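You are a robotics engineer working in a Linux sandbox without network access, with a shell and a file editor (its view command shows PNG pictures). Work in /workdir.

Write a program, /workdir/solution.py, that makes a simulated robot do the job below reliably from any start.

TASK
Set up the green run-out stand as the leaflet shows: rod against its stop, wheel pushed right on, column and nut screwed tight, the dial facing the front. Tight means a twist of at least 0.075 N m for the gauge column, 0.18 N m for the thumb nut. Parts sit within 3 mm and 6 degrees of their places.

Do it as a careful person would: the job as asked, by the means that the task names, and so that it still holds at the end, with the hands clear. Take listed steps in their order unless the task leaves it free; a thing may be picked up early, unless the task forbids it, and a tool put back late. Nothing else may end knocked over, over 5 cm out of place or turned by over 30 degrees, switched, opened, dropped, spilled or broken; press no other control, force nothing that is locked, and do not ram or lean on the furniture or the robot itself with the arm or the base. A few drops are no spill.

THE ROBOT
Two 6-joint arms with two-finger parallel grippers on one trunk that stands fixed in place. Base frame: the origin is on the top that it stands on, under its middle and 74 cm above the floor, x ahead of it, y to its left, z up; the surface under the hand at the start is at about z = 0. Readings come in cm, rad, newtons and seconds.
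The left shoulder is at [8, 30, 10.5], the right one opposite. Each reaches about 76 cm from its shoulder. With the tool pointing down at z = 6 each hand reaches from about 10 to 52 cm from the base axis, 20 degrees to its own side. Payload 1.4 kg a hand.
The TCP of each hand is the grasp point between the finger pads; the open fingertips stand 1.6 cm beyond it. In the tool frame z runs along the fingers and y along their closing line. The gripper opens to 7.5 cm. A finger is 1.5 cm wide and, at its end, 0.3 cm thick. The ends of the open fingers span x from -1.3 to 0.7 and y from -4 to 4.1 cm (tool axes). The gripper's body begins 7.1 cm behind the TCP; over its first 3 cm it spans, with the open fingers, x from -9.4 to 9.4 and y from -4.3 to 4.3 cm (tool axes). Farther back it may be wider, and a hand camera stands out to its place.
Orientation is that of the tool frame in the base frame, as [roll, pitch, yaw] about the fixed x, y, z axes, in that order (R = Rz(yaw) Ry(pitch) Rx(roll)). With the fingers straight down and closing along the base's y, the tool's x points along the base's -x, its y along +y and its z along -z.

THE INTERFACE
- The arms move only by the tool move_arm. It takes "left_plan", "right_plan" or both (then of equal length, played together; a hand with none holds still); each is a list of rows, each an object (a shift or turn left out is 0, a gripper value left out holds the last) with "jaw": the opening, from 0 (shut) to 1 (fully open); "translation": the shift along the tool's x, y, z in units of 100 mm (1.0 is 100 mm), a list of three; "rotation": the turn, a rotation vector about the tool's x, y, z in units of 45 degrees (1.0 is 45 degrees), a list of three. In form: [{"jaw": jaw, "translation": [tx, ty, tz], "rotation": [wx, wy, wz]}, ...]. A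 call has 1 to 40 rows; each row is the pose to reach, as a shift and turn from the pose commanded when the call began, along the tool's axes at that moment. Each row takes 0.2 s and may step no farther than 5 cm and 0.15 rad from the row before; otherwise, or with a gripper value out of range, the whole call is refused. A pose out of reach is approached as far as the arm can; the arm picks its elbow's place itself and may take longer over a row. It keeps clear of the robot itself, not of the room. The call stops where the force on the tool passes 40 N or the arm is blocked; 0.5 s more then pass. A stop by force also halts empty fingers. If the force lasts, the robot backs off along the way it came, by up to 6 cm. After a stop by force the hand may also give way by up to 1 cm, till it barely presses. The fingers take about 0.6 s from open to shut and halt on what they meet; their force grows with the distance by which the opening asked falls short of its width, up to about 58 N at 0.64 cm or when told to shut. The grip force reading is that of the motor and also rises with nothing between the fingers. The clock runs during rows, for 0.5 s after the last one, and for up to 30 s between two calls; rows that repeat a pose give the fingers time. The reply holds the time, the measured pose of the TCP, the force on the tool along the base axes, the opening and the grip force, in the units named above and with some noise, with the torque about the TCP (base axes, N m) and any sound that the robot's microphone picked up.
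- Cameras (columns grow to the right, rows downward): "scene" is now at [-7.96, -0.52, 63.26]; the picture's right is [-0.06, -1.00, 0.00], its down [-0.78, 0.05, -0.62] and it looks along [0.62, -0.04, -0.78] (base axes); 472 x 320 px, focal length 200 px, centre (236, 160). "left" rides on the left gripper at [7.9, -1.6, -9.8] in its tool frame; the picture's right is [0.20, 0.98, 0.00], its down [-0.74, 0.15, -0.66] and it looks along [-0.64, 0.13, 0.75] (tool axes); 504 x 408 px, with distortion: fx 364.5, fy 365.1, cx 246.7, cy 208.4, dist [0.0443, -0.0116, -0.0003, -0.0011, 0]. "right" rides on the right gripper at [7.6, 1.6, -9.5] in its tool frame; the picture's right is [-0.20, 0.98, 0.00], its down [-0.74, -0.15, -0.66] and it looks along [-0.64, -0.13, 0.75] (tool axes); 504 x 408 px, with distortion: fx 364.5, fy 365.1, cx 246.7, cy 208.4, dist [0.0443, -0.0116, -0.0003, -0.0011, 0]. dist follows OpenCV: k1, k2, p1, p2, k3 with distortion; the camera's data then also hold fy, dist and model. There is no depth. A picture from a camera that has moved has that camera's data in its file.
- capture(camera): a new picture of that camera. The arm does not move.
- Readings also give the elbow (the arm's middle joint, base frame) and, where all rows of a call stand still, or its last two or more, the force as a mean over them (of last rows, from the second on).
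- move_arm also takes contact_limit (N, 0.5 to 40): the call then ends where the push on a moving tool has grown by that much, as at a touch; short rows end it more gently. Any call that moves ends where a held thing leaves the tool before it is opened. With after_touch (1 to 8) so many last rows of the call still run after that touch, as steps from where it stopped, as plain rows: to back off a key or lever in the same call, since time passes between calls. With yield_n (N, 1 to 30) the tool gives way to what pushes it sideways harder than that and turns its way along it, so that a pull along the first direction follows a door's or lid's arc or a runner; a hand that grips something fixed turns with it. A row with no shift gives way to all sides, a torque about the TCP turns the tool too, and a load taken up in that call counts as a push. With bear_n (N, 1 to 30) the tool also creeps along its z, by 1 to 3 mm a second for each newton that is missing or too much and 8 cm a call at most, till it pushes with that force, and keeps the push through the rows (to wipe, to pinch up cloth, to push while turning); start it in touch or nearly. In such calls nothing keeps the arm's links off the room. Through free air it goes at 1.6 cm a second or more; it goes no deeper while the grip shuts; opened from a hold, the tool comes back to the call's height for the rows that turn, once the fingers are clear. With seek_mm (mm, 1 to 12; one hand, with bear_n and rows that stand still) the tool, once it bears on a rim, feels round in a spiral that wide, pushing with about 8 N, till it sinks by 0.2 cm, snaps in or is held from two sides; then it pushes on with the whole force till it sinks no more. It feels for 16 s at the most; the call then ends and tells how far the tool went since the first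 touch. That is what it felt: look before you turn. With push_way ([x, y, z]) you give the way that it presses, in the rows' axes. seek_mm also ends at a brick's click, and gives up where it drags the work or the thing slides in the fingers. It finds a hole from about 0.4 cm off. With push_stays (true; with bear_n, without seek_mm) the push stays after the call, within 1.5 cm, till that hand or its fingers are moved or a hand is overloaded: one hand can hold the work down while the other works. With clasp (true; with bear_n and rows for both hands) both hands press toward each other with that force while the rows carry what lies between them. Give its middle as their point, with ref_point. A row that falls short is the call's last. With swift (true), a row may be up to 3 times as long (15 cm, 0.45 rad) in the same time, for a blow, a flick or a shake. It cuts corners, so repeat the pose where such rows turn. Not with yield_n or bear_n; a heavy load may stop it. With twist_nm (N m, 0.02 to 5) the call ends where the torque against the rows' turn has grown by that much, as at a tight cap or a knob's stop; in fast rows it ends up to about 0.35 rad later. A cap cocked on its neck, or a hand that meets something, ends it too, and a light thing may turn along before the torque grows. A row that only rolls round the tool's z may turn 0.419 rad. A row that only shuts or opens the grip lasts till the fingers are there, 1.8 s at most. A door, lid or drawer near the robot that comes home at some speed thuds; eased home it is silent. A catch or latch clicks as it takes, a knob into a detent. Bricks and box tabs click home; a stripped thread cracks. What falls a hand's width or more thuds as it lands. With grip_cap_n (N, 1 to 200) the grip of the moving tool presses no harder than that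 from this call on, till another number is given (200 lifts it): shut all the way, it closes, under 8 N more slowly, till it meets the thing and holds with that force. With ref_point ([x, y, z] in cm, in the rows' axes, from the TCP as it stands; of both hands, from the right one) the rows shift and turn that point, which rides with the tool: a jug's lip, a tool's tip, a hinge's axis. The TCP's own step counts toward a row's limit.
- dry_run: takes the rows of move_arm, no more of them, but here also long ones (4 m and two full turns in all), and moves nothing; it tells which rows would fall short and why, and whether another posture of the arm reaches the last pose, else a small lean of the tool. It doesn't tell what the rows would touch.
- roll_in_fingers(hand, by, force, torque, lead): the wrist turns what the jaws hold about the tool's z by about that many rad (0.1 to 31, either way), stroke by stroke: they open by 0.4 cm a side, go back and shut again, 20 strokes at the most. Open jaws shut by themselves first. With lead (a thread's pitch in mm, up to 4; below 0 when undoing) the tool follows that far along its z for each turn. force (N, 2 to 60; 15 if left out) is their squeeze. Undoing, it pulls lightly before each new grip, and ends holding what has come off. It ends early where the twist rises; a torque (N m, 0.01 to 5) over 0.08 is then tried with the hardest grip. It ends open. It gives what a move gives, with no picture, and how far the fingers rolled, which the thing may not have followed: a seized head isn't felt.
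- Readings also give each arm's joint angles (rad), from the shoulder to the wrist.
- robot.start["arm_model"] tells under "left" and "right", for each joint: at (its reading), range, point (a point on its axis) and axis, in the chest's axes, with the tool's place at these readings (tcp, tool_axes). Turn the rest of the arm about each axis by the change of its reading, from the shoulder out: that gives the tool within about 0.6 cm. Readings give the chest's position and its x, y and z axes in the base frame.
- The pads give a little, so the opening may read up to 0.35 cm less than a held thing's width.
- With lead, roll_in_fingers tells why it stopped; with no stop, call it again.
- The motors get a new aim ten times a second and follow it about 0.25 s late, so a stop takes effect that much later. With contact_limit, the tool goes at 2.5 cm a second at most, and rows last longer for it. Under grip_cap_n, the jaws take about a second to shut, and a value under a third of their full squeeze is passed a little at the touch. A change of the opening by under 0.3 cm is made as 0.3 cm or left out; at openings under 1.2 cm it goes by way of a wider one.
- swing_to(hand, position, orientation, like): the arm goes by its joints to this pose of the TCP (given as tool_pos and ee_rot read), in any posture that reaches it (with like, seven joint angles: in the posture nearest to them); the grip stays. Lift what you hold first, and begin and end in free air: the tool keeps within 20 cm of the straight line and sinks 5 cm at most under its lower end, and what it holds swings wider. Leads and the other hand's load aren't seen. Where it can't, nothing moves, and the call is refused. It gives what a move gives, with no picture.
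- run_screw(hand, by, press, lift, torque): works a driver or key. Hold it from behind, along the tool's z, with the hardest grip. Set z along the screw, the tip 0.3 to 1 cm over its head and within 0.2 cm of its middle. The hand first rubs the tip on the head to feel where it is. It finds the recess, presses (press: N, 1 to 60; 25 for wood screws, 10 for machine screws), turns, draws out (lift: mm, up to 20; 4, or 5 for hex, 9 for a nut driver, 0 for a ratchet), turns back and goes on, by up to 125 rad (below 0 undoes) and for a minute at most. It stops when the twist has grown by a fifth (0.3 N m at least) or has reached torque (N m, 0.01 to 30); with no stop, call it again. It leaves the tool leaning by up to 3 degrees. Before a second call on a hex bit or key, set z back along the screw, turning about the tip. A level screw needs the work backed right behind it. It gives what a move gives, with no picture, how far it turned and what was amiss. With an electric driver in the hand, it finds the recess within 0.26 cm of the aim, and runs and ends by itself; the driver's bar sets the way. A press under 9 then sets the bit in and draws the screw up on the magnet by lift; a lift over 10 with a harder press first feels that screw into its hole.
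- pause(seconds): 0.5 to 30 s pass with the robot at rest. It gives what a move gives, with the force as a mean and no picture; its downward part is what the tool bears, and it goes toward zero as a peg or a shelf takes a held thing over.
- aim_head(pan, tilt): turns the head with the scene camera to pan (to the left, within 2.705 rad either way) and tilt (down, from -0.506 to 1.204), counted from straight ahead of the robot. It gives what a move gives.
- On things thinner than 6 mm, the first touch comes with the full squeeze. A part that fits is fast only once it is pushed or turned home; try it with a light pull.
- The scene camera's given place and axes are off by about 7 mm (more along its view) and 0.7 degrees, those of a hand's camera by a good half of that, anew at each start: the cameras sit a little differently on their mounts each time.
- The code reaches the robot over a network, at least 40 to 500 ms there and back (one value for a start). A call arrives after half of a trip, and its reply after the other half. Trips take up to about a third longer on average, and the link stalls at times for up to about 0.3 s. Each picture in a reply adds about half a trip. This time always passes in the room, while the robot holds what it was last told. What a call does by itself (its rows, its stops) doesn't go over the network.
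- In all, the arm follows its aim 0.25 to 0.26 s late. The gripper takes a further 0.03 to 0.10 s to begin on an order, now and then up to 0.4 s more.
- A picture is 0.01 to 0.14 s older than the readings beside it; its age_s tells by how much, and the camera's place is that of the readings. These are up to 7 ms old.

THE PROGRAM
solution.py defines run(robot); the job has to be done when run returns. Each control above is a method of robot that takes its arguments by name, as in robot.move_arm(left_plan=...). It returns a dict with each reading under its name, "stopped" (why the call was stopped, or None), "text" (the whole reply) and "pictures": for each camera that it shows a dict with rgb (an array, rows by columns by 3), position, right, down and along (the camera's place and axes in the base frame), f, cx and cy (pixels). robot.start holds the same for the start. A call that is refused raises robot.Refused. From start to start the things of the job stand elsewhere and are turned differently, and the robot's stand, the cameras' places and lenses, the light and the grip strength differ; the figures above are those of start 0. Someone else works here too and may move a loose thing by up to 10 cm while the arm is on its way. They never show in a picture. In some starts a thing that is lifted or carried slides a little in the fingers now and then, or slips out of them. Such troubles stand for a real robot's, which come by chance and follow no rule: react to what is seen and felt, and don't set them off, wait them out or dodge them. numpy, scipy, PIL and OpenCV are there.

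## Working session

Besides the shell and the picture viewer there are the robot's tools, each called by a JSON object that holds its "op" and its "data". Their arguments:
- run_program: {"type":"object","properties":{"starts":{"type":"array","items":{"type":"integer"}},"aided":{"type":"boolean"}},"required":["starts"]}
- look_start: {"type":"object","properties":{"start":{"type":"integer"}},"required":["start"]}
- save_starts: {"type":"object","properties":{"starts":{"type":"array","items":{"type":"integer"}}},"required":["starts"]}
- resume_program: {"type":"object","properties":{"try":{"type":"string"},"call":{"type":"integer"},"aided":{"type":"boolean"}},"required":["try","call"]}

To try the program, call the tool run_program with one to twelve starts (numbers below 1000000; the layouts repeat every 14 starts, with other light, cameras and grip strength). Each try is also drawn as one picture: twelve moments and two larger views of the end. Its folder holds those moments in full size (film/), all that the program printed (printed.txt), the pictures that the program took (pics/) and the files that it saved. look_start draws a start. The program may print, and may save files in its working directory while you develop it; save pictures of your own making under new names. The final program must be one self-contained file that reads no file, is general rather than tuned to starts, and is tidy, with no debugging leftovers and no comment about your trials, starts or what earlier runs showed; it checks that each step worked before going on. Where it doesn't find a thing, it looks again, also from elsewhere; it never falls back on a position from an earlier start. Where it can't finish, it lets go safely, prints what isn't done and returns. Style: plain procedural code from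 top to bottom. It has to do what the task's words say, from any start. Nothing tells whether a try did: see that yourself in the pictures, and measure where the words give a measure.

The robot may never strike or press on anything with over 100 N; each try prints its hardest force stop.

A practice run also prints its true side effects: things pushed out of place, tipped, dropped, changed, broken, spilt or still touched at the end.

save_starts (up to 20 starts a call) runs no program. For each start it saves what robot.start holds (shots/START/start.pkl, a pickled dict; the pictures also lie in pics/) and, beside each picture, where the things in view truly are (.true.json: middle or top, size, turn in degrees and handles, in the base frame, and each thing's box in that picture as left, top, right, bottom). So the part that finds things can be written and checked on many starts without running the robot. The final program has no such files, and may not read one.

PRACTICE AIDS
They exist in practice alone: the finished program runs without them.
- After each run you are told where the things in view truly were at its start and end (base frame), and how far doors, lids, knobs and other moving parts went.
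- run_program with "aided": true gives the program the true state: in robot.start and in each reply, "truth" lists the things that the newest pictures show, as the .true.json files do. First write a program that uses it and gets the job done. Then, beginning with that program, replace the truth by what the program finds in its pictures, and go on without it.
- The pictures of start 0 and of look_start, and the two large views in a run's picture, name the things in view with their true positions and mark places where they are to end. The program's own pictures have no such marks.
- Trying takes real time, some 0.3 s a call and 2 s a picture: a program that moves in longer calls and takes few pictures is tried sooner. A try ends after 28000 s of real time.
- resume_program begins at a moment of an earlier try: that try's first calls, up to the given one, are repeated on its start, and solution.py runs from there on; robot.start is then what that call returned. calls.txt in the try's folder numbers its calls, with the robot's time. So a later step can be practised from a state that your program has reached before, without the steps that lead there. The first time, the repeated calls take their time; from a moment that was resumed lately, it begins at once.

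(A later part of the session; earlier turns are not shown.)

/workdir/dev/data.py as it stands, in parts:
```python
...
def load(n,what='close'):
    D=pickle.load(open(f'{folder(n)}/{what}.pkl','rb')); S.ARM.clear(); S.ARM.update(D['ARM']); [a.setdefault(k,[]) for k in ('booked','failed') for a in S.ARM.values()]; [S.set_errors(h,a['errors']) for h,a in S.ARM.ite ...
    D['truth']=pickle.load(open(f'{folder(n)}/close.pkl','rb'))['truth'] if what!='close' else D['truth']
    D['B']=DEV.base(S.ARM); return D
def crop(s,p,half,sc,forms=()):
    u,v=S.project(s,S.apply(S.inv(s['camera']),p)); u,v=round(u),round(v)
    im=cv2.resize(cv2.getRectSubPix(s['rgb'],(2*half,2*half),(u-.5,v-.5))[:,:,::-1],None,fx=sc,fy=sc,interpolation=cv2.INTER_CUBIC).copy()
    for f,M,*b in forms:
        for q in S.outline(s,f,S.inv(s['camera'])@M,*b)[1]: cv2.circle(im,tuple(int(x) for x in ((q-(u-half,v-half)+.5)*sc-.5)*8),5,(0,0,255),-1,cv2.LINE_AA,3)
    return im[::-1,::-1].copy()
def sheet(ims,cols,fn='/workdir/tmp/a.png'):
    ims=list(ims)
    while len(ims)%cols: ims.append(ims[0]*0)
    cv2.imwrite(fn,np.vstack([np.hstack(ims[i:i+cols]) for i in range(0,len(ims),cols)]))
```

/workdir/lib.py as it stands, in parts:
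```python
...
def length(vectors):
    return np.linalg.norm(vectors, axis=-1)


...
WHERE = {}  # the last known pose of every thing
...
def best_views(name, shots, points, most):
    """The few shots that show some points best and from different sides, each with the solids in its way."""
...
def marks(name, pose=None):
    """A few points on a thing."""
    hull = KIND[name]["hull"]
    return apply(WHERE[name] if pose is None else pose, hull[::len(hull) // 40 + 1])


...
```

```bash
cd /workdir; cat src/s8b*.py
```

```text
# ---------------------------------------------------------------- looking at parts

CAMERA_SPREAD = np.array([0.3, 0.3, 0.3, 0.006, 0.006, 0.006])  # how far a camera may be from where the joints put it


def marks(name, pose=None):
    """A few points on a thing."""
    hull = KIND[name]["hull"]
    return apply(WHERE[name] if pose is None else pose, hull[::len(hull) // 40 + 1])


def insight(shot, name):
    """The share of a part that a shot shows, and the information that it gives on its pose against the stand."""
    bodies, seen, centre = screens(shot, (name,)), inv(shot["camera"]), at(*marks(name).mean(0))
    noise = np.eye(6) / 100
    for each, known in ((name, 0.001), ("stand", 4)):
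        points, pixels, normals = outline(shot, KIND[each]["form"], seen @ WHERE[each], bodies)
        moved = project(shot, apply(seen @ centre @ twist(1e-4 * np.eye(6)) @ inv(centre) @ WHERE[each], points))
        rows = ((moved - pixels) * normals).sum(2) / 1e-4 * CAMERA_SPREAD[:, None]
        noise = noise + np.linalg.inv(rows @ rows.T / 9 + known * np.eye(6))
    return in_sight(shot, marks(name), bodies).mean(), np.linalg.inv(noise)


def face(hand, name, shots, near, steep=0.5, lowest=11.5):
    """Take a camera to where it adds most to what some shots tell of a part; whether it got there."""
    set_errors(hand, ARM[hand]["errors"])
    known, offers = np.eye(6) / 4 + sum(insight(shot, name)[1] for shot in shots), []
    near += 5 * (name == "rod")
    for far, askew in ((9, 0), (22, 0.2), (36, 0.4)):
        for q in viewpoints(hand, marks(name).mean(0), near, near + far, steep, lowest, OPEN, askew):
            share, information = insight(pretend(hand, q, ARM[hand]["shot"], OPEN), name)
            if share > 0.25:
                worth = np.linalg.slogdet(known + information)[1] / 2 + 3 * share
                offers.append((worth - 0.12 * length(q - ARM[hand]["q"]), q))
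        if len(offers) > 40:
            break
    return any(travel(hand, q, jaw=OPEN) for _, q in sorted(offers, key=lambda offer: -offer[0])[:5])


def anchor(shot, without=()):
    """Fix a shot's camera on the stand and the parts in place, as far as they show, and trim the arm to it."""
    seen = inv(shot["camera"])
    terms = [(shot, KIND[name]["form"], lambda x, pose=seen @ WHERE[name]: inv(twist(x)) @ pose, screens(shot, (name,)))
             for name in ["stand"] + DONE if name not in without]
    steps = np.r_[np.zeros((1, 6)), RANDOM.normal(0, 1, (700, 6)) * CAMERA_SPREAD]
    scores, counts = zip(*[agreement(shot, form, place(steps), bodies, 2) for _, form, place, bodies in terms])
    start = steps[(np.dot(counts, scores) - 0.3 * length(steps / CAMERA_SPREAD) ** 2).argmax()]
    x, _, good, counts = fit(terms, CAMERA_SPREAD / 2, (5, 4, 3, 2), start)
    DEV.say("anchor", shot["hand"], x, good, counts)  #dev
    if good.sum() > max(40, 0.55 * counts.sum()):
        shot["camera"] = shot["camera"] @ twist(x)
        ARM[shot["hand"]]["foot"] = shot["camera"] @ seen @ ARM[shot["hand"]]["foot"]
    return shot


def close_shots(name, near):
    """Two shots of the place where a thing was last seen, by the nearer hand if it can."""
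    shots = []
    for hand in sorted(SIDE, key=lambda hand: length(ARM[hand]["base"][:3, 3] - marks(name).mean(0))):
        if len(shots) < 2:
            park(OTHER[hand])
        while len(shots) < 2 and face(hand, name, shots, near):
            shots.append(anchor(snap(hand), (name,)))
    return shots


def recognise(name, shots):
    """The best fit of a part about where it was left, and how well its edges match. Over its seat it may have sunk."""
    views, poses = best_views(name, shots, marks(name), 5), [WHERE[name]]
    if not views:
        return 0, WHERE[name]
    if engaged(name, 1.0, 3.0):
        goal, way = goal_of(name)
        sunk = at(*np.outer(np.arange(0, PART[name]["depth"] + 2, 0.1), way).T) @ spun(name, goal, WHERE[name])
        poses = [refine(name, views, pose, 0.15) for pose in poses + [sunk[match(name, views, sunk, 1.5).argmax()]]]
    else:
        poses = [identify(name, shots, [rested(name, WHERE[name], 0.2)])[1]]
    return max(((match(name, views, pose[None], 0)[0], pose) for pose in poses), key=lambda each: each[0])


def follow(name, shots):
    """Notice in some shots, if they show it, that a loose part has been moved a little way."""
    points = marks(name)
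    if any(covers(shot, points, screens(shot, (name,))).mean() > 0.7 for shot in shots):
        if recognise(name, shots)[0] < 0.4 * KIND[name]["sure"]:
            score, pose = detect(name, shots, points.mean(0)[:2], 12, 3)
            DEV.say("follow", name, score, pose is not None and untwist(pose))  #dev
            if score > 0.8 * KIND[name]["sure"]:
                WHERE[name] = pose


def look(name):
    """Find a part anew: where it was, else round there, else anywhere on the table."""
    enough = 0.72 * KIND[name]["sure"]
    for reach in (14, 25, 100, 100, 100):
        shots, score, pose, middle = [], 0, None, (0, 0)
        if name in WHERE:
            shots, middle = close_shots(name, 19), marks(name).mean(0)[:2]
            for other in loose(name):
                follow(other, shots)
            score, pose = recognise(name, shots)
            DEV.say("look", name, score, untwist(pose), misfit(name, pose, WHERE[name]))  #dev
            if score > enough + 0.12:
                WHERE[name] = pose
                return
            shots += close_shots(name, 33) if reach > 14 else []
        if reach > 25 or name not in WHERE:
            reach = 100
            for hand in SIDE:
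                park(OTHER[hand])
                sweep(hand, shots, table_points(), 12)
        other, found = detect(name, shots, middle, reach)
        DEV.say("search", name, reach, other, found is not None and untwist(found))  #dev
        if score > max(enough, other - 0.05):
            WHERE[name] = pose
            return
        if other > max(0.8 * enough, score + 0.05):
            WHERE[name] = found
    raise Trouble(f"the {name} is nowhere to be seen")


def slides(name, views, pose, grip):
    """The likeliest ways, each unlike the others, in which a part may have slid and tilted between the pads."""
    radius = length(apply(grip, KIND[name]["hull"])[:, ::2]).max()
    cells = 0.15 * np.r_[0:11, -10:0]
    steps = np.array([grid(cells, [0], cells, [0], [tilt], [0]) for tilt in np.arange(-7, 8) * min(0.07, 0.3 / radius)])
    scores = np.concatenate([match(name, views, pose @ twist(some) @ grip, 3) for some in steps])
    steps = steps.reshape(-1, 6)
    sized = steps * (1, 1, 1, 0, radius / 1.5, 0)
    scores -= 0.03 * length(sized)
    for _ in range(5):
        best = scores.argmax()
        scores[length(sized - sized[best]) < 0.4] = -1
        near = twist(steps[best] + RANDOM.normal(0, 1, (500, 6)) * (0.1, 0.05, 0.1, 0.005, 0.15 / radius, 0.005)) @ grip
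        yield near[match(name, views, pose @ near, 1.5).argmax()]


def measure(hand):
    """Find how a part sits in the fingers, with the other camera too if that watches; gives its likeness."""
    arm, name = ARM[hand], ARM[hand]["holds"]
    shots = [anchor(snap(each)) for each in [hand] + [OTHER[hand]] * arm["watched"]]
    views, pose, found = [(shot, screens(shot, (name,))) for shot in shots], tool(hand), []
    for grip in [arm["grip"], *slides(name, views, pose, arm["grip"])]:
        terms = [(shot, KIND[name]["form"], lambda x, seen=inv(shot["camera"]) @ pose: seen @ twist(x) @ grip, bodies)
                 for shot, bodies in views]
        spread = np.array([0.2, 0.05, 0.2, 0.01, 0.05, 0.01]) * (1 if arm["watched"] else 0.3)
        grip = twist(fit(terms, spread, (4, 3, 2, 2))[0]) @ grip
        score, (shift, angle) = match(name, views, (pose @ grip)[None], 0)[0], misfit(name, grip, arm["grip"])
        found.append((score - (0.05 if arm["watched"] else 0.2) * (shift + 3 * angle), score, grip))
        DEV.say("measure", name, score, untwist(grip @ inv(arm["grip"])))  #dev
    _, score, arm["grip"] = max(found, key=lambda each: each[0])
    WHERE[name] = pose @ arm["grip"]
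    DEV.say("held", name, untwist(WHERE[name]))  #dev
    return score


# ---------------------------------------------------------------- picking up and putting down

def reach(hand, poses, jaw=None):
    """Take the tool to the first of some poses, with the other arm out of the way of them all."""
    set_errors(hand, ARM[hand]["errors"])
    ARM[hand]["booked"] = list(joints_for(hand, np.array(poses)))
    park(OTHER[hand])
    if not travel(hand, ARM[hand]["booked"][0], jaw):
        raise Trouble(f"the {hand} arm finds no free way")


def shut(hand, name):
    """Shut the fingers and check that they hold the part."""
    arm = ARM[hand]
    set_jaw(hand, 0)
    DEV.say("gripped", name, arm["opening"], arm["width"])  #dev
    if abs(arm["opening"] - arm["width"] + 0.15) > 0.4:
        raise Trouble(f"the fingers did not close on the {name}")
    arm["holds"] = name


def pick(name, step):
    """Take a part as planned and lift it, unless it is already on its pin."""
    hand, grip, width = step["hand"], PART[name]["grips"][step["grip"]], PART[name]["widths"][step["grip"]]
    arm, pose, lift = ARM[hand], step["tool"], not engaged(name)
    reach(hand, [pose @ at(0, 0, -STAND_OFF), pose], min(width + SPARE, OPEN))
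    shot = anchor(snap(hand), (name,))
    views, seen = [(shot, screens(shot, (name,)))], rested(name, WHERE[name], 0.2)
    if in_sight(shot, marks(name), views[0][1]).mean() > 0.2:
        seen = refine(name, views, seen, 0.2, level=True)
        score, (shift, angle) = match(name, views, seen[None], 0)[0], misfit(name, seen, WHERE[name])
        DEV.say("stand-off", name, score, shift, angle, untwist(seen))  #dev
        if score < 0.55 * KIND[name]["sure"] or shift > 0.9 or angle > 0.2:
            raise Trouble(f"the {name} is not where it was")
    WHERE[name] = likest(name, seen, pose @ grip)
    pose = WHERE[name] @ inv(grip)
    arm.update(width=width, source=WHERE[name], close=True, watched=False)
    settle(hand, pose @ at(0, 0, -2.8), 0.15)
    settle(hand, pose, 0.1, 0.7)
    shut(hand, name)
    arm["grip"] = twist(untwist(inv(tool(hand)) @ pose) * (1, 0, 1, 0, 1, 0)) @ grip
    WHERE[name] = tool(hand) @ arm["grip"]
    if lift:
        settle(hand, at(*LIFT) @ pose, 0.6, 0.7)


def release(hand):
    """Open the fingers and draw them back."""
    arm = ARM[hand]
    pose = tool(hand)
    drive(hand, list(np.linspace(arm["aim"], arm["q"], 6)[1:]), pressing=True)
    arm["holds"] = None
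    set_jaw(hand, min(arm["width"] + SPARE, OPEN))
    arm["aim"] = arm["q"]
    arm.update(booked=[], close=False)
    glide(hand, pose @ at(0, 0, -STAND_OFF), 0.7)


def held(hand):
    return ARM[hand]["grip"][None], np.array([ARM[hand]["width"]])


def hover(hand, name):
    """Hold a part just off its seat and measure it there with both cameras; gives its pose when seated."""
    arm, (goal, way) = ARM[hand], goal_of(name)
    if engaged(name):
        goal = spun(name, goal, WHERE[name])
    else:
        costs, (pose,) = seat_options(hand, name, np.zeros(1), held(hand))
        if costs[0] == np.inf:
            raise Trouble(f"the {name} cannot be put in place as it is held")
        goal = spun(name, goal, pose @ arm["grip"])
        reach(hand, [at(*way * (PART[name]["depth"] + 1.5)) @ pose, pose, pose @ at(0, 0, -STAND_OFF)])
    shots = [pretend(hand, arm["q"], arm["shot"])]
    arm["watched"] = face(OTHER[hand], name, shots, 17, 0.25, 7)
    if measure(hand) < 0.5 * KIND[name]["sure"]:
        raise Trouble(f"the {name} has shifted in the fingers")
    return goal


def height_of(hand, goal, way):
    return (WHERE[ARM[hand]["holds"]] - goal)[:3, 3] @ way


def lower(hand, goal, way, depth):
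    """Lower a held part on its way to a goal till it is stopped; gives the height at which that is.

    While the part is more than depth from the goal, what the joints lag is made up for.
    """
    arm = ARM[hand]
    seated, bias, waits = goal @ inv(arm["grip"]), np.zeros(6), 3
    asked = height = height_of(hand, goal, way)
    while asked > -0.7 and height - asked < 0.7:
        astray = length((WHERE[arm["holds"]] - goal)[:3, 3] - way * height)
        step = np.clip(abs(height - depth) / 2, 0.35, 1)
        if depth + 0.1 < height < depth + 0.55 and astray > 0.07 and waits:
            step, waits = 0.03, waits - 1
        heights = np.linspace(asked, asked - step, 4)[1:]
        drive(hand, list(joints_for(hand, at(*np.outer(heights, way).T) @ seated) + bias), pressing=True)
        asked, height = heights[-1], height_of(hand, goal, way)
        DEV.say("lower", asked, height, WHERE[arm["holds"]][:3, 3] - goal[:3, 3], untwist(WHERE[arm["holds"]] @ inv(goal))[3:])  #dev
        if height > depth + 0.1:
            bias += 0.6 * (joints_for(hand, at(*way * height) @ seated) - arm["q"])
    return height


def press(hand, goal, way, least):
    """Push a held part home, keeping it straight, with more and more force but at least some; gives its height."""
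    arm, bias, force = ARM[hand], np.zeros(6), 0
    height = height_of(hand, goal, way)
    while force < least or (height > 0.1 and force < 30):
        force += 1.5 + force / 6
        q = joints_for(hand, at(*way * height) @ goal @ inv(arm["grip"]))
        bias += 0.5 * (q - arm["q"])
        aim = q + bias + strain(hand, q, WHERE[arm["holds"]][:3, 3], -way * force)
        lag = untwist(inv(tool(hand)) @ tool_at(hand, aim))
        if length(lag[:3]) > 6.5 or length(lag[3:]) > 0.27:
            break
        if drive(hand, list(np.linspace(arm["aim"], aim, 4)[1:]), pressing=True)["stopped"]:
            break
        height = height_of(hand, goal, way)
        DEV.say("press", force, height, WHERE[arm["holds"]][:3, 3] - goal[:3, 3], untwist(WHERE[arm["holds"]] @ inv(goal))[3:], bias)  #dev
    return height


def insert(hand, name):
    """Put a held part on its seat, or on its thread. The rod is laid down short of its stop and then pushed."""
    arm, way, depth = ARM[hand], goal_of(name)[1], PART[name]["depth"]
    seat = hover(hand, name)
    goal = at(0, -0.55) @ seat if name == "rod" else seat
    for attempt in range(5):
        if attempt or not engaged(name):
            settle(hand, at(*way * (depth + 1.2)) @ goal @ inv(arm["grip"]), 0.15)
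        if attempt:
            measure(hand)
        height = lower(hand, goal, way, depth)
        DEV.say("inserted", name, attempt, height)  #dev
        if height < depth - 0.4 and PART[name]["screwed"]:
            return
        if height < depth - 0.15 and not PART[name]["screwed"]:
            height = press(hand, goal, way, 7 if name == "wheel" else 0)
        if height < 0.2:
            if name == "rod":
                press(hand, seat, -Y, 2)
            return
    glide(hand, at(*way * (depth + 2)) @ goal @ inv(arm["grip"]), 0.7)
    raise Trouble(f"the {name} does not go in")


def turning(hand, pose, angles):
    """The joint angles that turn a held part from a pose about the upright through its origin."""
    centre = at(*pose[:3, 3])
    return joints_for(hand, centre @ turn(Z, angles) @ inv(centre) @ pose @ inv(ARM[hand]["grip"]))


def stroke(hand, pose):
    """Clear the other arm away; gives how far a held part can then be turned from a pose, clockwise and back."""
    arm, angles = ARM[hand], np.arange(-100, 101) * 0.05
    postures = turning(hand, pose, angles)
    free = leeway(hand, postures) > 0.05
    arm["booked"] = list(postures[free][::10])
    park(OTHER[hand])
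    free &= clearance(hand, postures, arm["width"] + 1, furniture((arm["holds"],))) > 0.05
    free[1:] &= abs(np.diff(postures, axis=0)).max(1) < 0.15
    return angles[100 - np.cumprod(free[99::-1]).sum()], angles[100 + np.cumprod(free[101:]).sum()]


def swivel(hand):
    """Turn the dial in its hole towards the front, as far as this grip allows."""
    pose, wanted = spun("dial", goal_of("dial")[0], WHERE["dial"]), to_front()
    if abs(wanted[0]) > 0.02:
        possible = np.clip(wanted, *stroke(hand, pose))
        angle = possible[abs(wanted - possible).argmin()]
        DEV.say("swivel", wanted, angle)  #dev
        drive(hand, list(np.linspace(ARM[hand]["aim"], ARM[hand]["q"], 4)[1:]))
        drive(hand, turning(hand, pose, np.linspace(0, angle, int(abs(angle) / 0.08) + 2)[1:]), pressing=True)


def screw(hand, name):
    """Turn a held part that rests on its thread clockwise, stroke by stroke, till it stays hard to turn."""
    arm, goal = ARM[hand], likest(name, goal_of(name)[0], WHERE[name])
    height = height_of(hand, goal, Z)
    last, first = stroke(hand, at(0, 0, height) @ goal)
    DEV.say("stroke", first, last)  #dev
    if first - last < 0.6:
        raise Trouble(f"there is no room to turn the {name}")
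    angle, turned, hard, twists, axis = 0, 0, 0, [0.08] * 3, inv(tool(hand)) @ goal
    while hard < 2:
        pose = at(0, 0, height) @ goal
        if angle - last < 0.1:
            back = turning(hand, pose, np.linspace(angle, first, 12))
            drive(hand, back[[0, 0]], pressing=True)
            arm["holds"] = None
            set_jaw(hand, arm["width"] + 1)
            arm["aim"] = arm["q"]
            drive(hand, back[1:])
            settle(hand, tool_at(hand, back[-1]), 0.12)
            shut(hand, name)
            angle, axis = first, inv(tool(hand)) @ goal
        step = min(0.15 if hard else max(0.3, 1.5 * height), angle - last)
        path = turning(hand, pose, np.linspace(angle, angle - step, 4)[1:])
        drive(hand, path + strain(hand, path[-1], pose[:3, 3], -2 * Z), pressing=True)
        angle, turned, height = angle - step, turned + step, max(height - step * PITCH / (2 * np.pi), 0)
        lag = untwist(tool(hand) @ inv(tool_at(hand, path[-1])))[5]
        twists.append((2 * STIFFNESS[5] * lag + arm["torque"][2]) / 3)
        grown, astray = twists[-1] - np.median(twists), length((tool(hand) @ axis - goal)[:2, 3])
        hard = hard + 1 if grown > 0.05 + 0.9 * PART[name]["screwed"] else 0
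        DEV.say("turn", turned, angle, "twist", twists[-1], grown, lag, arm["torque"][2], "astray", astray, height, arm["opening"], [DEV.S["truth"].get(name, {}).get(k) for k in ("yaw", "foot_top_z")])  #dev
        if astray > 0.6 and max(twists[-4:]) - np.median(twists) > PART[name]["screwed"]:
            break  # it rolls in the fingers, so it is as tight as they can make it
        if astray > 0.6 or turned > 60:
            raise Trouble(f"the {name} does not get tight")
    TIGHT.append(name)


def put_down(hand, name, place):
    """Leave a held part on the table."""
    arm = ARM[hand]
    costs, tools = options(hand, name, place @ PART[name]["alike"], 2 * Z, np.zeros(1), held(hand))
    if costs[0] == np.inf:
        raise Trouble(f"the {name} cannot be put down as it is held")
    goal = tools[0] @ arm["grip"]
    reach(hand, [at(0, 0, 2) @ tools[0], tools[0]])
    measure(hand)
    settle(hand, at(0, 0, 1.5) @ goal @ inv(arm["grip"]), 0.2)
    lower(hand, goal, Z, 0.3)
    release(hand)


def let_go(hand):
    """Free a hand after trouble. What it holds is left on its pin, on a free spot or where it came from."""
    arm, name = ARM[hand], ARM[hand]["holds"]
    arm["failed"] += [tool_at(hand, q) for q in arm["booked"][:1]]
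    places = free_places(name, 24) + [arm["source"]] if name and not engaged(name) else []
    for place in [at(0, 0, z) @ place for z in (0, 0.7, 1.5) for place in places]:
        try:
            if arm["holds"]:
                put_down(hand, name, place)
        except Trouble as trouble:
            DEV.say("let go", trouble)  #dev
            continue
    if arm["close"]:
        release(hand)
    arm["booked"] = []
```

```bash
cd /workdir; ls dev tmp | head -150; cat dev/state.py dev/det.py dev/pl.py dev/mc.py; cat tmp/sub.py tmp/ov.sh tmp/lg.sh tmp/sh.py
```

```text
dev:
__pycache__
ba.py
data.py
det.py
devtools.py
err3.py
err4.py
err5.py
errmodel.py
errmodel2.py
fingba.py
fk1.py
fk2.py
fk3.py
fk4.py
fv.py
harness.py
kin.py
main_close.py
main_r.py
main_x1.py
main_x2.py
main_x3.py
main_x4.py
main_x5.py
main_x6.py
main_x7.py
main_x8.py
main_x9.py
mc.py
ms.py
ms2.py
msv.py
mv.py
nut2.py
nutba.py
nutv.py
parts0.py
pl.py
standba.py
state.py
t.py
t2.py
trackall.py
truestand.py
vis.py

tmp:
B.pkl
a.png
b.png
ba_arm.png
ba_board.png
ba_column.png
ba_cradle.png
ba_dial.png
ba_nut.png
ba_rod.png
ba_sleeve.png
ba_stop.png
ba_vee.png
ba_wheel.png
cal.pkl
cl.py
crop.py
det0.pkl
det1.pkl
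det10.pkl
det11.pkl
det12.pkl
det13.pkl
det2.pkl
det3.pkl
det4.pkl
det5.pkl
det6.pkl
det7.pkl
det8.pkl
det9.pkl
dv.py
fing.pkl
fing.py
fing2.py
fk_032_start1.pkl
fk_032_start2.pkl
fk_032_start3.pkl
fk_032_start4.pkl
fk_032_start5.pkl
fo.py
fp_032_start1.pkl
fp_032_start2.pkl
fp_032_start3.pkl
fp_032_start4.pkl
fp_032_start5.pkl
leaf.py
leaf0.png
leaf1.png
lg.sh
m0.png
m1.png
m2.png
m3.png
mc1.txt
mm.py
mont.py
ms0.txt
o1
o2
ov.py
ov.sh
p.py
p1.txt
p2.txt
resume.txt
sh.py
sm.py
src_032
src_033
stand.pkl
sub.py
t.py
t1.py
t2.py
import sys,pickle,glob,numpy as np
sys.path.insert(0,'/workdir'); sys.path.insert(0,'/workdir/dev'); import lib as S, devtools as DEV
from lib import *
DEV.G.update(vars(S))
def rundir(r): return glob.glob(f'/workdir/runs/{r}*')[0]
def state(r,n,done=None):
    """restore the state at a shot; gives the shot with its camera from the joints"""
    d=pickle.load(open(f'{rundir(r)}/shots/{n:04d}.pkl','rb')); s,W,A=d[:3]; s['images']={}; ARM.update(A); WHERE.clear(); WHERE.update(W)
    for a in ARM.values(): a['shot']=s; a.setdefault('views',[]); a.setdefault('failed',[])
    DONE[:]=d[3] if len(d)>3 else list(PART)[:done or 0]
    return s
from data import *; import time
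NAMES=['leaflet','cradle','board','vee','second vee','stop','wheel','rod','sleeve','nut','dial','arm','column']
def centre(name,M):
    h=S.KIND[name]['hull']; 
    if name=='leaflet': return S.apply(M,(9.65,0,13.3))
    return S.apply(M,(h.min(0)+h.max(0))/2)
if __name__=='__main__':
  if '-v' not in sys.argv: DEV.say=lambda *a:None
  only=[a for a in sys.argv[1:] if a in NAMES]; LOG=[]; ident=S.identify
  def spy(*a,**k): r=ident(*a,**k); LOG.append(r); return r
  S.identify=spy
  for n in [int(a) for a in sys.argv[1:] if a.isdigit()]:
    D=load(n,'survey'); out=[]; t=time.process_time()
    if only: S.WHERE.update(pickle.load(open(f'/workdir/tmp/det{n}.pkl','rb')))
    for name in only or NAMES:
        S.WHERE.pop(name,0); LOG.clear(); sc,M=S.detect(name,D['shots']); 
        if M is None: out.append(f'{name}:NONE'); continue
        T=[DEV.true_box(D['truth'][k],D['B'])[:3,3] for k in (('vee','vee2') if 'vee' in name else (name,)) if k in D['truth']]
        err=lambda M:min([S.length(centre(name,M)-t_) for t_ in T],default=-1); e=err(M); bad=max([l for l,P in LOG if err(P)>5],default=0)
        out.append(f"{name[:3]} {sc*100:.0f}"+(f"({bad*100:.0f})" if bad else '')+(f"!!{e:.0f}" if e>4 else ''))
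        if e<5: S.WHERE[name]=M
    print(n,' '.join(out),f'{time.process_time()-t:.0f}s',flush=True); pickle.dump(dict(S.WHERE),open(f'/workdir/tmp/det{n}.pkl','wb'))
from data import *; import time
DEV.say=lambda *a:None; DEV.keep=lambda *a,**k:None
out=[]
def pick(name,step):
    h=step['hand']; A=S.ARM[h]; A.update(grip=S.PART[name]['grips'][step['grip']],width=S.PART[name]['widths'][step['grip']],holds=name)
    out.append(f"{name[:3]}:{h[0]}{step['cost']:.1f}/{np.degrees(np.arccos(-step['tool'][2,2])):.0f}")
def put_down(h,name,place): S.WHERE[name]=place; S.ARM[h]['holds']=None; out[-1]+='+'
def insert(h,name):
    if S.engaged(name): return
    c,T=S.seat_options(h,name,np.zeros(1),S.held(h)); out[-1]+=f">{np.degrees(np.arccos(-T[0,2,2])):.0f}"
    S.WHERE[name]=S.spun(name,S.goal_of(name)[0],T[0]@S.ARM[h]['grip'])
def screw(h,name):
    a,b=S.stroke(h,S.WHERE[name]); out[-1]+=f"s{b-a:.1f}"; S.TIGHT.append(name)
def drive(h,path,**k):
    S.WHERE['dial']=S.tool_at(h,path[-1])@S.ARM[h]['grip']
def swivel(h):
    sw(h) if False else None
    goal=S.goal_of('dial')[0]; pose=S.spun('dial',goal,S.WHERE['dial']); w=S.untwist(S.inv(pose)@goal)[5]+2*np.pi*np.array([0,-1,1]); p=np.clip(w,*S.stroke(h,pose)); a=p[abs(w-p).argmin()]
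    S.WHERE['dial']=pose@S.turn(S.Z,a); out[-1]+=f"t{w[0]:.1f}/{a:.1f}"
def release(h): S.ARM[h].update(holds=None,booked=[])
S.look=lambda n:None; S.park=lambda h:None; S.pick=pick; S.put_down=put_down; S.insert=insert; S.screw=screw; S.swivel=swivel; S.release=release; S.let_go=release; S.print=lambda *a:out.append('!')
for n in [int(a) for a in sys.argv[1:] if a.isdigit()]:
    D=load(n,'survey'); S.WHERE.update(pickle.load(open(f'/workdir/tmp/det{n}.pkl','rb'))); out.clear(); S.DONE.clear(); S.TIGHT.clear()
    for A in S.ARM.values(): A['q']=np.array([-0.8,-0.35,1.45,1.3,np.pi/2,0])
    t=time.process_time()
    try: S.assemble()
    except S.Trouble as e: out.append(str(e))
    print(n,' '.join(out),f'{time.process_time()-t:.0f}s',flush=True)
import sys; args=sys.argv[1:]; sys.argv[1:]=[]
from pl import *
rng=np.random.default_rng(int(args[0])); order=list(S.PART)
for n in map(int,args[1:]):
    D=load(n,'survey'); W0=pickle.load(open(f'/workdir/tmp/det{n}.pkl','rb'))
    for A in S.ARM.values(): A['q']=np.array([-0.8,-0.35,1.45,1.3,np.pi/2,0])
    for i,name in enumerate(order):
        for k in range(3):
            S.WHERE.clear(); S.WHERE.update(W0); S.DONE[:]=[]; S.TIGHT[:]=[]; out.clear()
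            for A in S.ARM.values(): A['failed']=[]
            low=S.apply(W0[name],S.KIND[name]['hull'])[:,2].min()
            if low>0.5: break
            for e in order[:i]: S.WHERE[e]=S.goal_of(e)[0]; S.DONE.append(e)
            for tries in range(50):
                a=rng.uniform(0,6.283); d=rng.uniform(5,10); P=S.at(d*np.cos(a),d*np.sin(a),-low)@W0[name]
                if S.gaps(S.furniture((name,)),S.apply(P,S.KIND[name]['hull']),0).min()>1.5: break
            S.WHERE[name]=P; t=time.process_time(); p=S.marks(name).mean(0); dist=min(S.length(p[:2]-A['base'][:2,3]) for A in S.ARM.values())
            try: S.move(name); res='ok'
            except S.Trouble as e: res='FAIL'
            print(n,name,res,p.round(1),round(dist,1),' '.join(out),f'{time.process_time()-t:.0f}s',flush=True)
def sub(f,a,b,n=1):
    import glob
    f=glob.glob('/workdir/src/'+f+'*')[0] if not f.endswith('.py') else f
    s=open(f).read(); assert s.count(a)>=1,(f,a); assert n==0 or s.count(a)==1,('many',f,a); open(f,'w').write(s.replace(a,b))
#!/bin/bash
W=${W:-150} /workdir/tmp/lg.sh $1 ${2:-0} ${3:-9999} ' mv \|candidate\|match\|\] stand \|calibrated\|sweep\|anchor\|\] lower\|\] turn\|\] measure\|\] press\|in place?\|kept\|let go\|mount\|spot' | tail -n +5 | uniq
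#!/bin/bash
# lg.sh run from to [keep-pattern]
f=$(ls -d /workdir/runs/$1* | head -1); tail -4 $f/printed.txt
awk -v a=${2:-0} -v b=${3:-99999} '{n=substr($1,2)+0} n>=a && n<=b' $f/log.txt | grep -v "${4:- mv \|candidate\|match\|\] stand \|calibrated\|sweep\|anchor}" | sed 's/np.float64//g; s/\(\.[0-9][0-9][0-9]\)[0-9]*/\1/g; s/ cpu[0-9]*//; s/  */ /g' | cut -c1-${W:-170}
import sys,pickle,cv2,numpy as np,glob,os
# sh.py run scale cols [-o] [-c x0,y0,x1,y1] n...   (-o: overlay known things)
sys.path.insert(0,'/workdir'); import lib as S
a=sys.argv[1:]; run=a.pop(0); sc=float(a.pop(0)); cols=int(a.pop(0)); ov='-o' in a; a=[x for x in a if x!='-o']; cr=None
if '-c' in a: i=a.index('-c'); cr=a[i+1]; del a[i:i+2]
d=glob.glob(f'/workdir/runs/{run}*')[0]; ns=sorted(int(os.path.basename(f)[:4]) for f in glob.glob(d+'/shots/*.pkl')); L=[]
for x in a:
    if '-' in x: lo,hi=map(int,x.split('-')); L+=[n for n in ns if lo<=n<=hi]
    else: L.append(int(x))
ims=[]
for n in L:
    s,W,A=pickle.load(open(f'{d}/shots/{n:04d}.pkl','rb'))[:3]; s['images']={}; S.ARM.update(A); S.WHERE.clear(); S.WHERE.update(W)
    im=cv2.resize(s['rgb'][:,:,::-1],None,fx=sc,fy=sc,interpolation=cv2.INTER_CUBIC if sc>=1 else cv2.INTER_AREA)
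    if ov:
        for k,M in W.items():
            for p in S.outline(s,S.KIND[k]['form'],S.inv(s['camera'])@M,S.screens(s,(k,)))[1]: cv2.circle(im,tuple(int(x) for x in ((p+.5)*sc-.5)*8),4,(0,0,255),-1,cv2.LINE_AA,3)
    im=im[::-1,::-1].copy()
    if cr and cr[0].isdigit(): x0,y0,x1,y1=(int(int(v)*sc) for v in cr.split(',')); im=im[y0:y1,x0:x1].copy()
    elif cr:
        k,half=cr.split(','); half=int(int(half)*sc); u,v=S.project(s,S.apply(S.inv(s['camera'])@W[k],S.KIND[k]['middle'])); im=cv2.getRectSubPix(im,(2*half,2*half),(round((503-u)*sc)+.5,round((407-v)*sc)+.5))
    cv2.putText(im,f"{n}{s['hand'][0]}",(3,14),0,0.5,(0,0,255),1); ims.append(im)
while len(ims)%cols: ims.append(ims[0]*0)
cv2.imwrite('/workdir/tmp/a.png',np.vstack([np.hstack(ims[i:i+cols]) for i in range(0,len(ims),cols)])); print(L)
```

```bash
cd /workdir; cat dev/devtools.py dev/main_r.py dev/data.py; df -h /workdir | tail -1; du -sh runs
```

```text
import sys, os, pickle, time, numpy as np, cv2
np.set_printoptions(precision=3,suppress=True,linewidth=200)
G={}; S=dict(calls=0,t=0,pics=0,truth={},log=None)
SHORT={'dowelled vee block':'vee','end stop':'stop','test rod':'rod','turning wheel':'wheel','height sleeve':'sleeve','gauge arm':'arm','dial gauge':'dial','gauge column':'column','thumb nut':'nut','cradle board':'cradle','gauge board':'board','leaflet':'leaflet'}
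def base(ARM):
    l,r=(ARM[h]['foot'][:3,3] for h in ('left','right')); y=l-r; y[2]=0; y/=np.linalg.norm(y); x=np.cross(y,[0,0,1]); B=np.eye(4); B[:3,0]=x; B[:3,1]=y; B[:2,3]=((l+r)/2-6*x)[:2]; return B
def true_box(t,B):
    a=np.radians(t['yaw']); M=np.eye(4); M[:2,:2]=[[np.cos(a),-np.sin(a)],[np.sin(a),np.cos(a)]]; M[:3,3]=t['centre']; return B@M
def say(*a):
    print(f"[{S['calls']} {S['t']:.0f}s cpu{time.process_time():.0f}]",*[round(float(x),3) if isinstance(x,(float,np.floating)) else x for x in a],file=S['log'] or sys.stdout,flush=True)
class Proxy:
    def __init__(s,r): s._r=r; s.start=r.start; s.Refused=r.Refused; note(r.start)
    def __getattr__(s,k):
        f=getattr(s._r,k)
        def call(**kw):
            r=f(**kw); S['calls']+=1; note(r); return r
        return call
def note(r):
    S['t']=r.get('time',S['t']); S['reply']={k:v for k,v in r.items() if k!='pictures'}
    vees=[]
    for t in r.get('truth') or []:
        k=SHORT.get(t['name'],t['name'])
        if k=='vee': vees.append(t)
        else: S['truth'][k]=t
    d=lambda t,k: np.linalg.norm(np.subtract(t['centre'],S['truth'][k]['centre'])) if k in S['truth'] else 8
    if len(vees)==2: S['truth']['vee'],S['truth']['vee2']=vees
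    elif vees: S['truth'][min(('vee','vee2'),key=lambda k:d(vees[0],k))]=vees[0]
    if r.get('truth'): S['now']=r['truth']
def start(robot,g):
    G.update(g); S['log']=open('log.txt','w'); return Proxy(robot)
def shot(s):
    S['pics']+=1; s['n']=S['calls']; s['truth']=S.get('now')
    os.makedirs('shots',exist_ok=True)
    pickle.dump(({k:v for k,v in s.items() if k!='images'},dict(G['WHERE']),slim(),list(G.get('DONE',[]))),open(f"shots/{S['calls']:04d}.pkl",'wb'))
def slim(): return {h:{k:v for k,v in a.items() if k not in('views','shot')} for h,a in G['ARM'].items()}
def moved(h,path,r):
    A=G['ARM'][h]; t=G['tool'](h); m=G['untwist'](G['inv'](t)@G['tool_at'](h,path[-1])); extra=[l for l in r['text'].split('\n') if not l.startswith(('time','left_','right_','chest','head','left joints','right joints'))]
    say(' mv',h[0],len(path),t[:3,3].round(2),'lag',(t[:3,:3]@m[:3]).round(2),(t[:3,:3]@m[3:]),'F',A['force'],'T',A['torque'],'w',A['opening'],r[h+'_gripper_force'],r['stopped'] or '',*extra)
def keep(tag,**kw):
    for s in kw.get('shots',[]): s['images']={}
    for a in G['ARM'].values():
        if 'shot' in a: a['shot']['images']={}
    pickle.dump(dict(kw,DONE=G.get('DONE'),TIGHT=G.get('TIGHT'),ARM=G['ARM'],WHERE=G['WHERE'],calls=S['calls'],truth=S['truth']),open(tag+'.pkl','wb')); say('kept',tag)

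def load(path):
    D=pickle.load(open('/workdir/runs/'+path+'.pkl','rb')); G['ARM'].update(D['ARM']); [a.setdefault(k,[]) for k in ('booked','failed') for a in G['ARM'].values()]; [G['set_errors'](h,a['errors']) for h,a in G['ARM'].items()]; G['WHERE'].clear(); G['WHERE'].update(D['WHERE']); S['calls']=D['calls']; G['DONE'][:]=D.get('DONE') or []; G['TIGHT'][:]=D.get('TIGHT') or []; [a.setdefault('close',bool(a['holds'])) for a in G['ARM'].values()]; [G['ARM'][s['hand']].setdefault('shot',s) for s in D.get('shots',[])]; S['truth']=dict(D['truth'],**S['truth']); return D

def run(robot):
    robot = DEV.start(robot, globals()); LINK['robot'] = robot
    DEV.load(open('/workdir/tmp/resume.txt').read().strip())
    try:
        assemble()
        print("The stand is set up.")
    except Trouble as trouble:
        print(trouble)
    for hand in SIDE:
        let_go(hand); park(hand)
import sys,glob,pickle,numpy as np,cv2
sys.path.insert(0,'/workdir'); sys.path.insert(0,'/workdir/dev'); import lib as S, devtools as DEV
def folder(n): return [d for d in glob.glob(f'/workdir/runs/0[01][019]_start{n}') if glob.glob(d+'/close.pkl')][0]
def load(n,what='close'):
    D=pickle.load(open(f'{folder(n)}/{what}.pkl','rb')); S.ARM.clear(); S.ARM.update(D['ARM']); [a.setdefault(k,[]) for k in ('booked','failed') for a in S.ARM.values()]; [S.set_errors(h,a['errors']) for h,a in S.ARM.items()]; S.WHERE.clear(); S.WHERE['stand']=S.SAME; S.RECENT.clear()
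    D['truth']=pickle.load(open(f'{folder(n)}/close.pkl','rb'))['truth'] if what!='close' else D['truth']
    D['B']=DEV.base(S.ARM); return D
def crop(s,p,half,sc,forms=()):
    u,v=S.project(s,S.apply(S.inv(s['camera']),p)); u,v=round(u),round(v)
    im=cv2.resize(cv2.getRectSubPix(s['rgb'],(2*half,2*half),(u-.5,v-.5))[:,:,::-1],None,fx=sc,fy=sc,interpolation=cv2.INTER_CUBIC).copy()
    for f,M,*b in forms:
        for q in S.outline(s,f,S.inv(s['camera'])@M,*b)[1]: cv2.circle(im,tuple(int(x) for x in ((q-(u-half,v-half)+.5)*sc-.5)*8),5,(0,0,255),-1,cv2.LINE_AA,3)
    return im[::-1,::-1].copy()
def sheet(ims,cols,fn='/workdir/tmp/a.png'):
    ims=list(ims)
    while len(ims)%cols: ims.append(ims[0]*0)
    cv2.imwrite(fn,np.vstack([np.hstack(ims[i:i+cols]) for i in range(0,len(ims),cols)]))
/dev/vda        252G  5.8G   76G   8% /
4.2G	runs
```

```bash
cd /workdir; export OMP_NUM_THREADS=1 OPENBLAS_NUM_THREADS=1; W=170 tmp/ov.sh 033_start16 740 900 | cut -c1-170; python tmp/sh.py 033_start16 2 4 -c dial,70 740-830
```

```text
[764 1523s] look nut 0.669 [ 7.016 -0.066 10.77 -0.008 0.011 0.805] ((0.092), (0.014))
[769 1541s] look dial 0.569 [ 11.431 -22.329 1.063 -1.744 0.766 1.764] ((0.265), (3.100))
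[769 1541s] plan dial False [] 3.974 left [ 10.863 -22.085 1.971 0.528 2.572 -0.141] False
[772 1551s] stand-off dial 0.553 0.148 0.031 [ 11.301 -22.25 1.063 -1.761 0.728 1.761]
[778 1559s] gripped dial 5.25 5.25
[784 1574s] held dial [ 0.044 -0.123 19.314 -0.007 0.015 -0.005]
[794 1586s] inserted dial 0 2.426
[807 1606s] look dial 0.527 [-0.008 -0.05 14.164 -0.005 0.006 0.007] ((0.097), (0.009))
[762, 764, 767, 769, 772, 783, 784, 805, 807]
```

View /workdir/tmp/a.png

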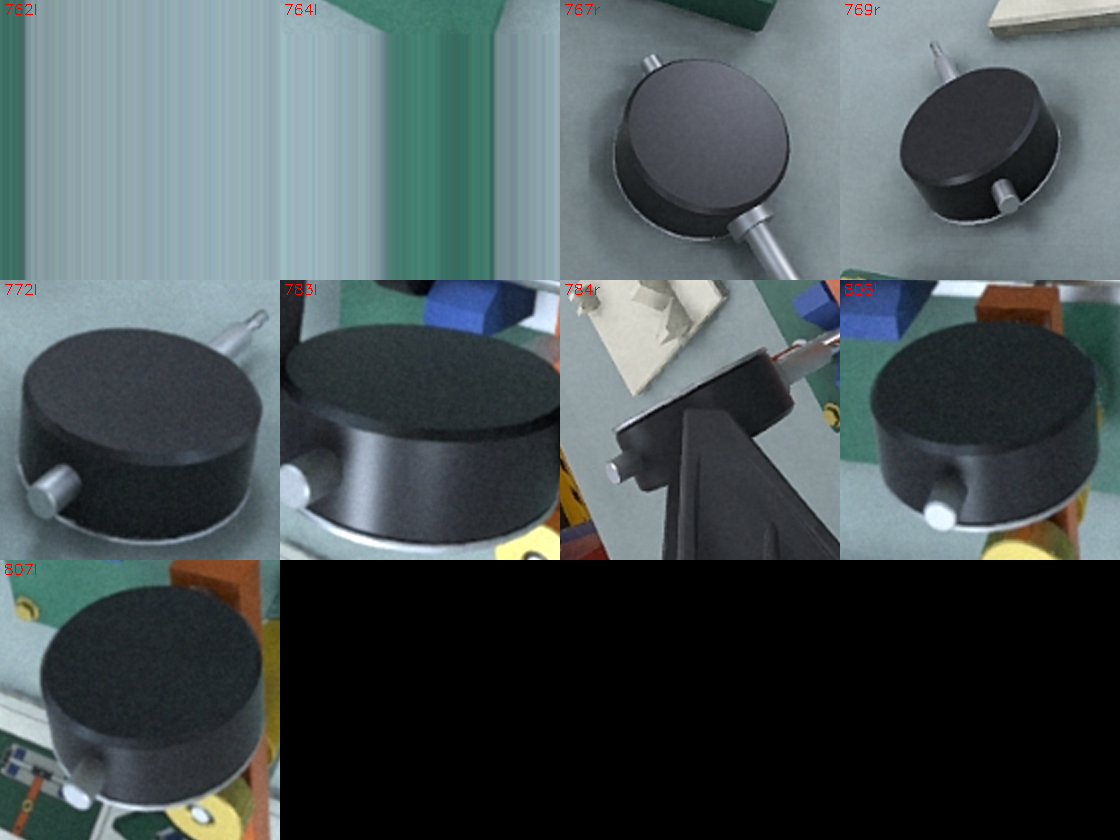

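```bash
cd /workdir; export OMP_NUM_THREADS=1 OPENBLAS_NUM_THREADS=1; cat > dev/dialv.py <<'EOF'
from data import *
ims=[]
for n in range(14):
    D=load(n,'close'); W=pickle.load(open(f'/workdir/tmp/det{n}.pkl','rb')); S.WHERE.update(W)
    v=S.best_views('dial',D['shots'],S.marks('dial'),3)
    for s,b in (v+v+v)[:3]:
        d=S.length(s['camera'][:3,3]-W['dial'][:3,3]); half=int(364*3.6/d)
        im=crop(s,W['dial'][:3,3],half,1); im=cv2.resize(im,(180,180),interpolation=cv2.INTER_CUBIC); cv2.putText(im,f'{n} d{d:.0f}',(3,14),0,0.5,(0,0,255),1); ims.append(im)
sheet(ims,9)
EOF
cd dev; python dialv.py
```

```text
(no output)
```

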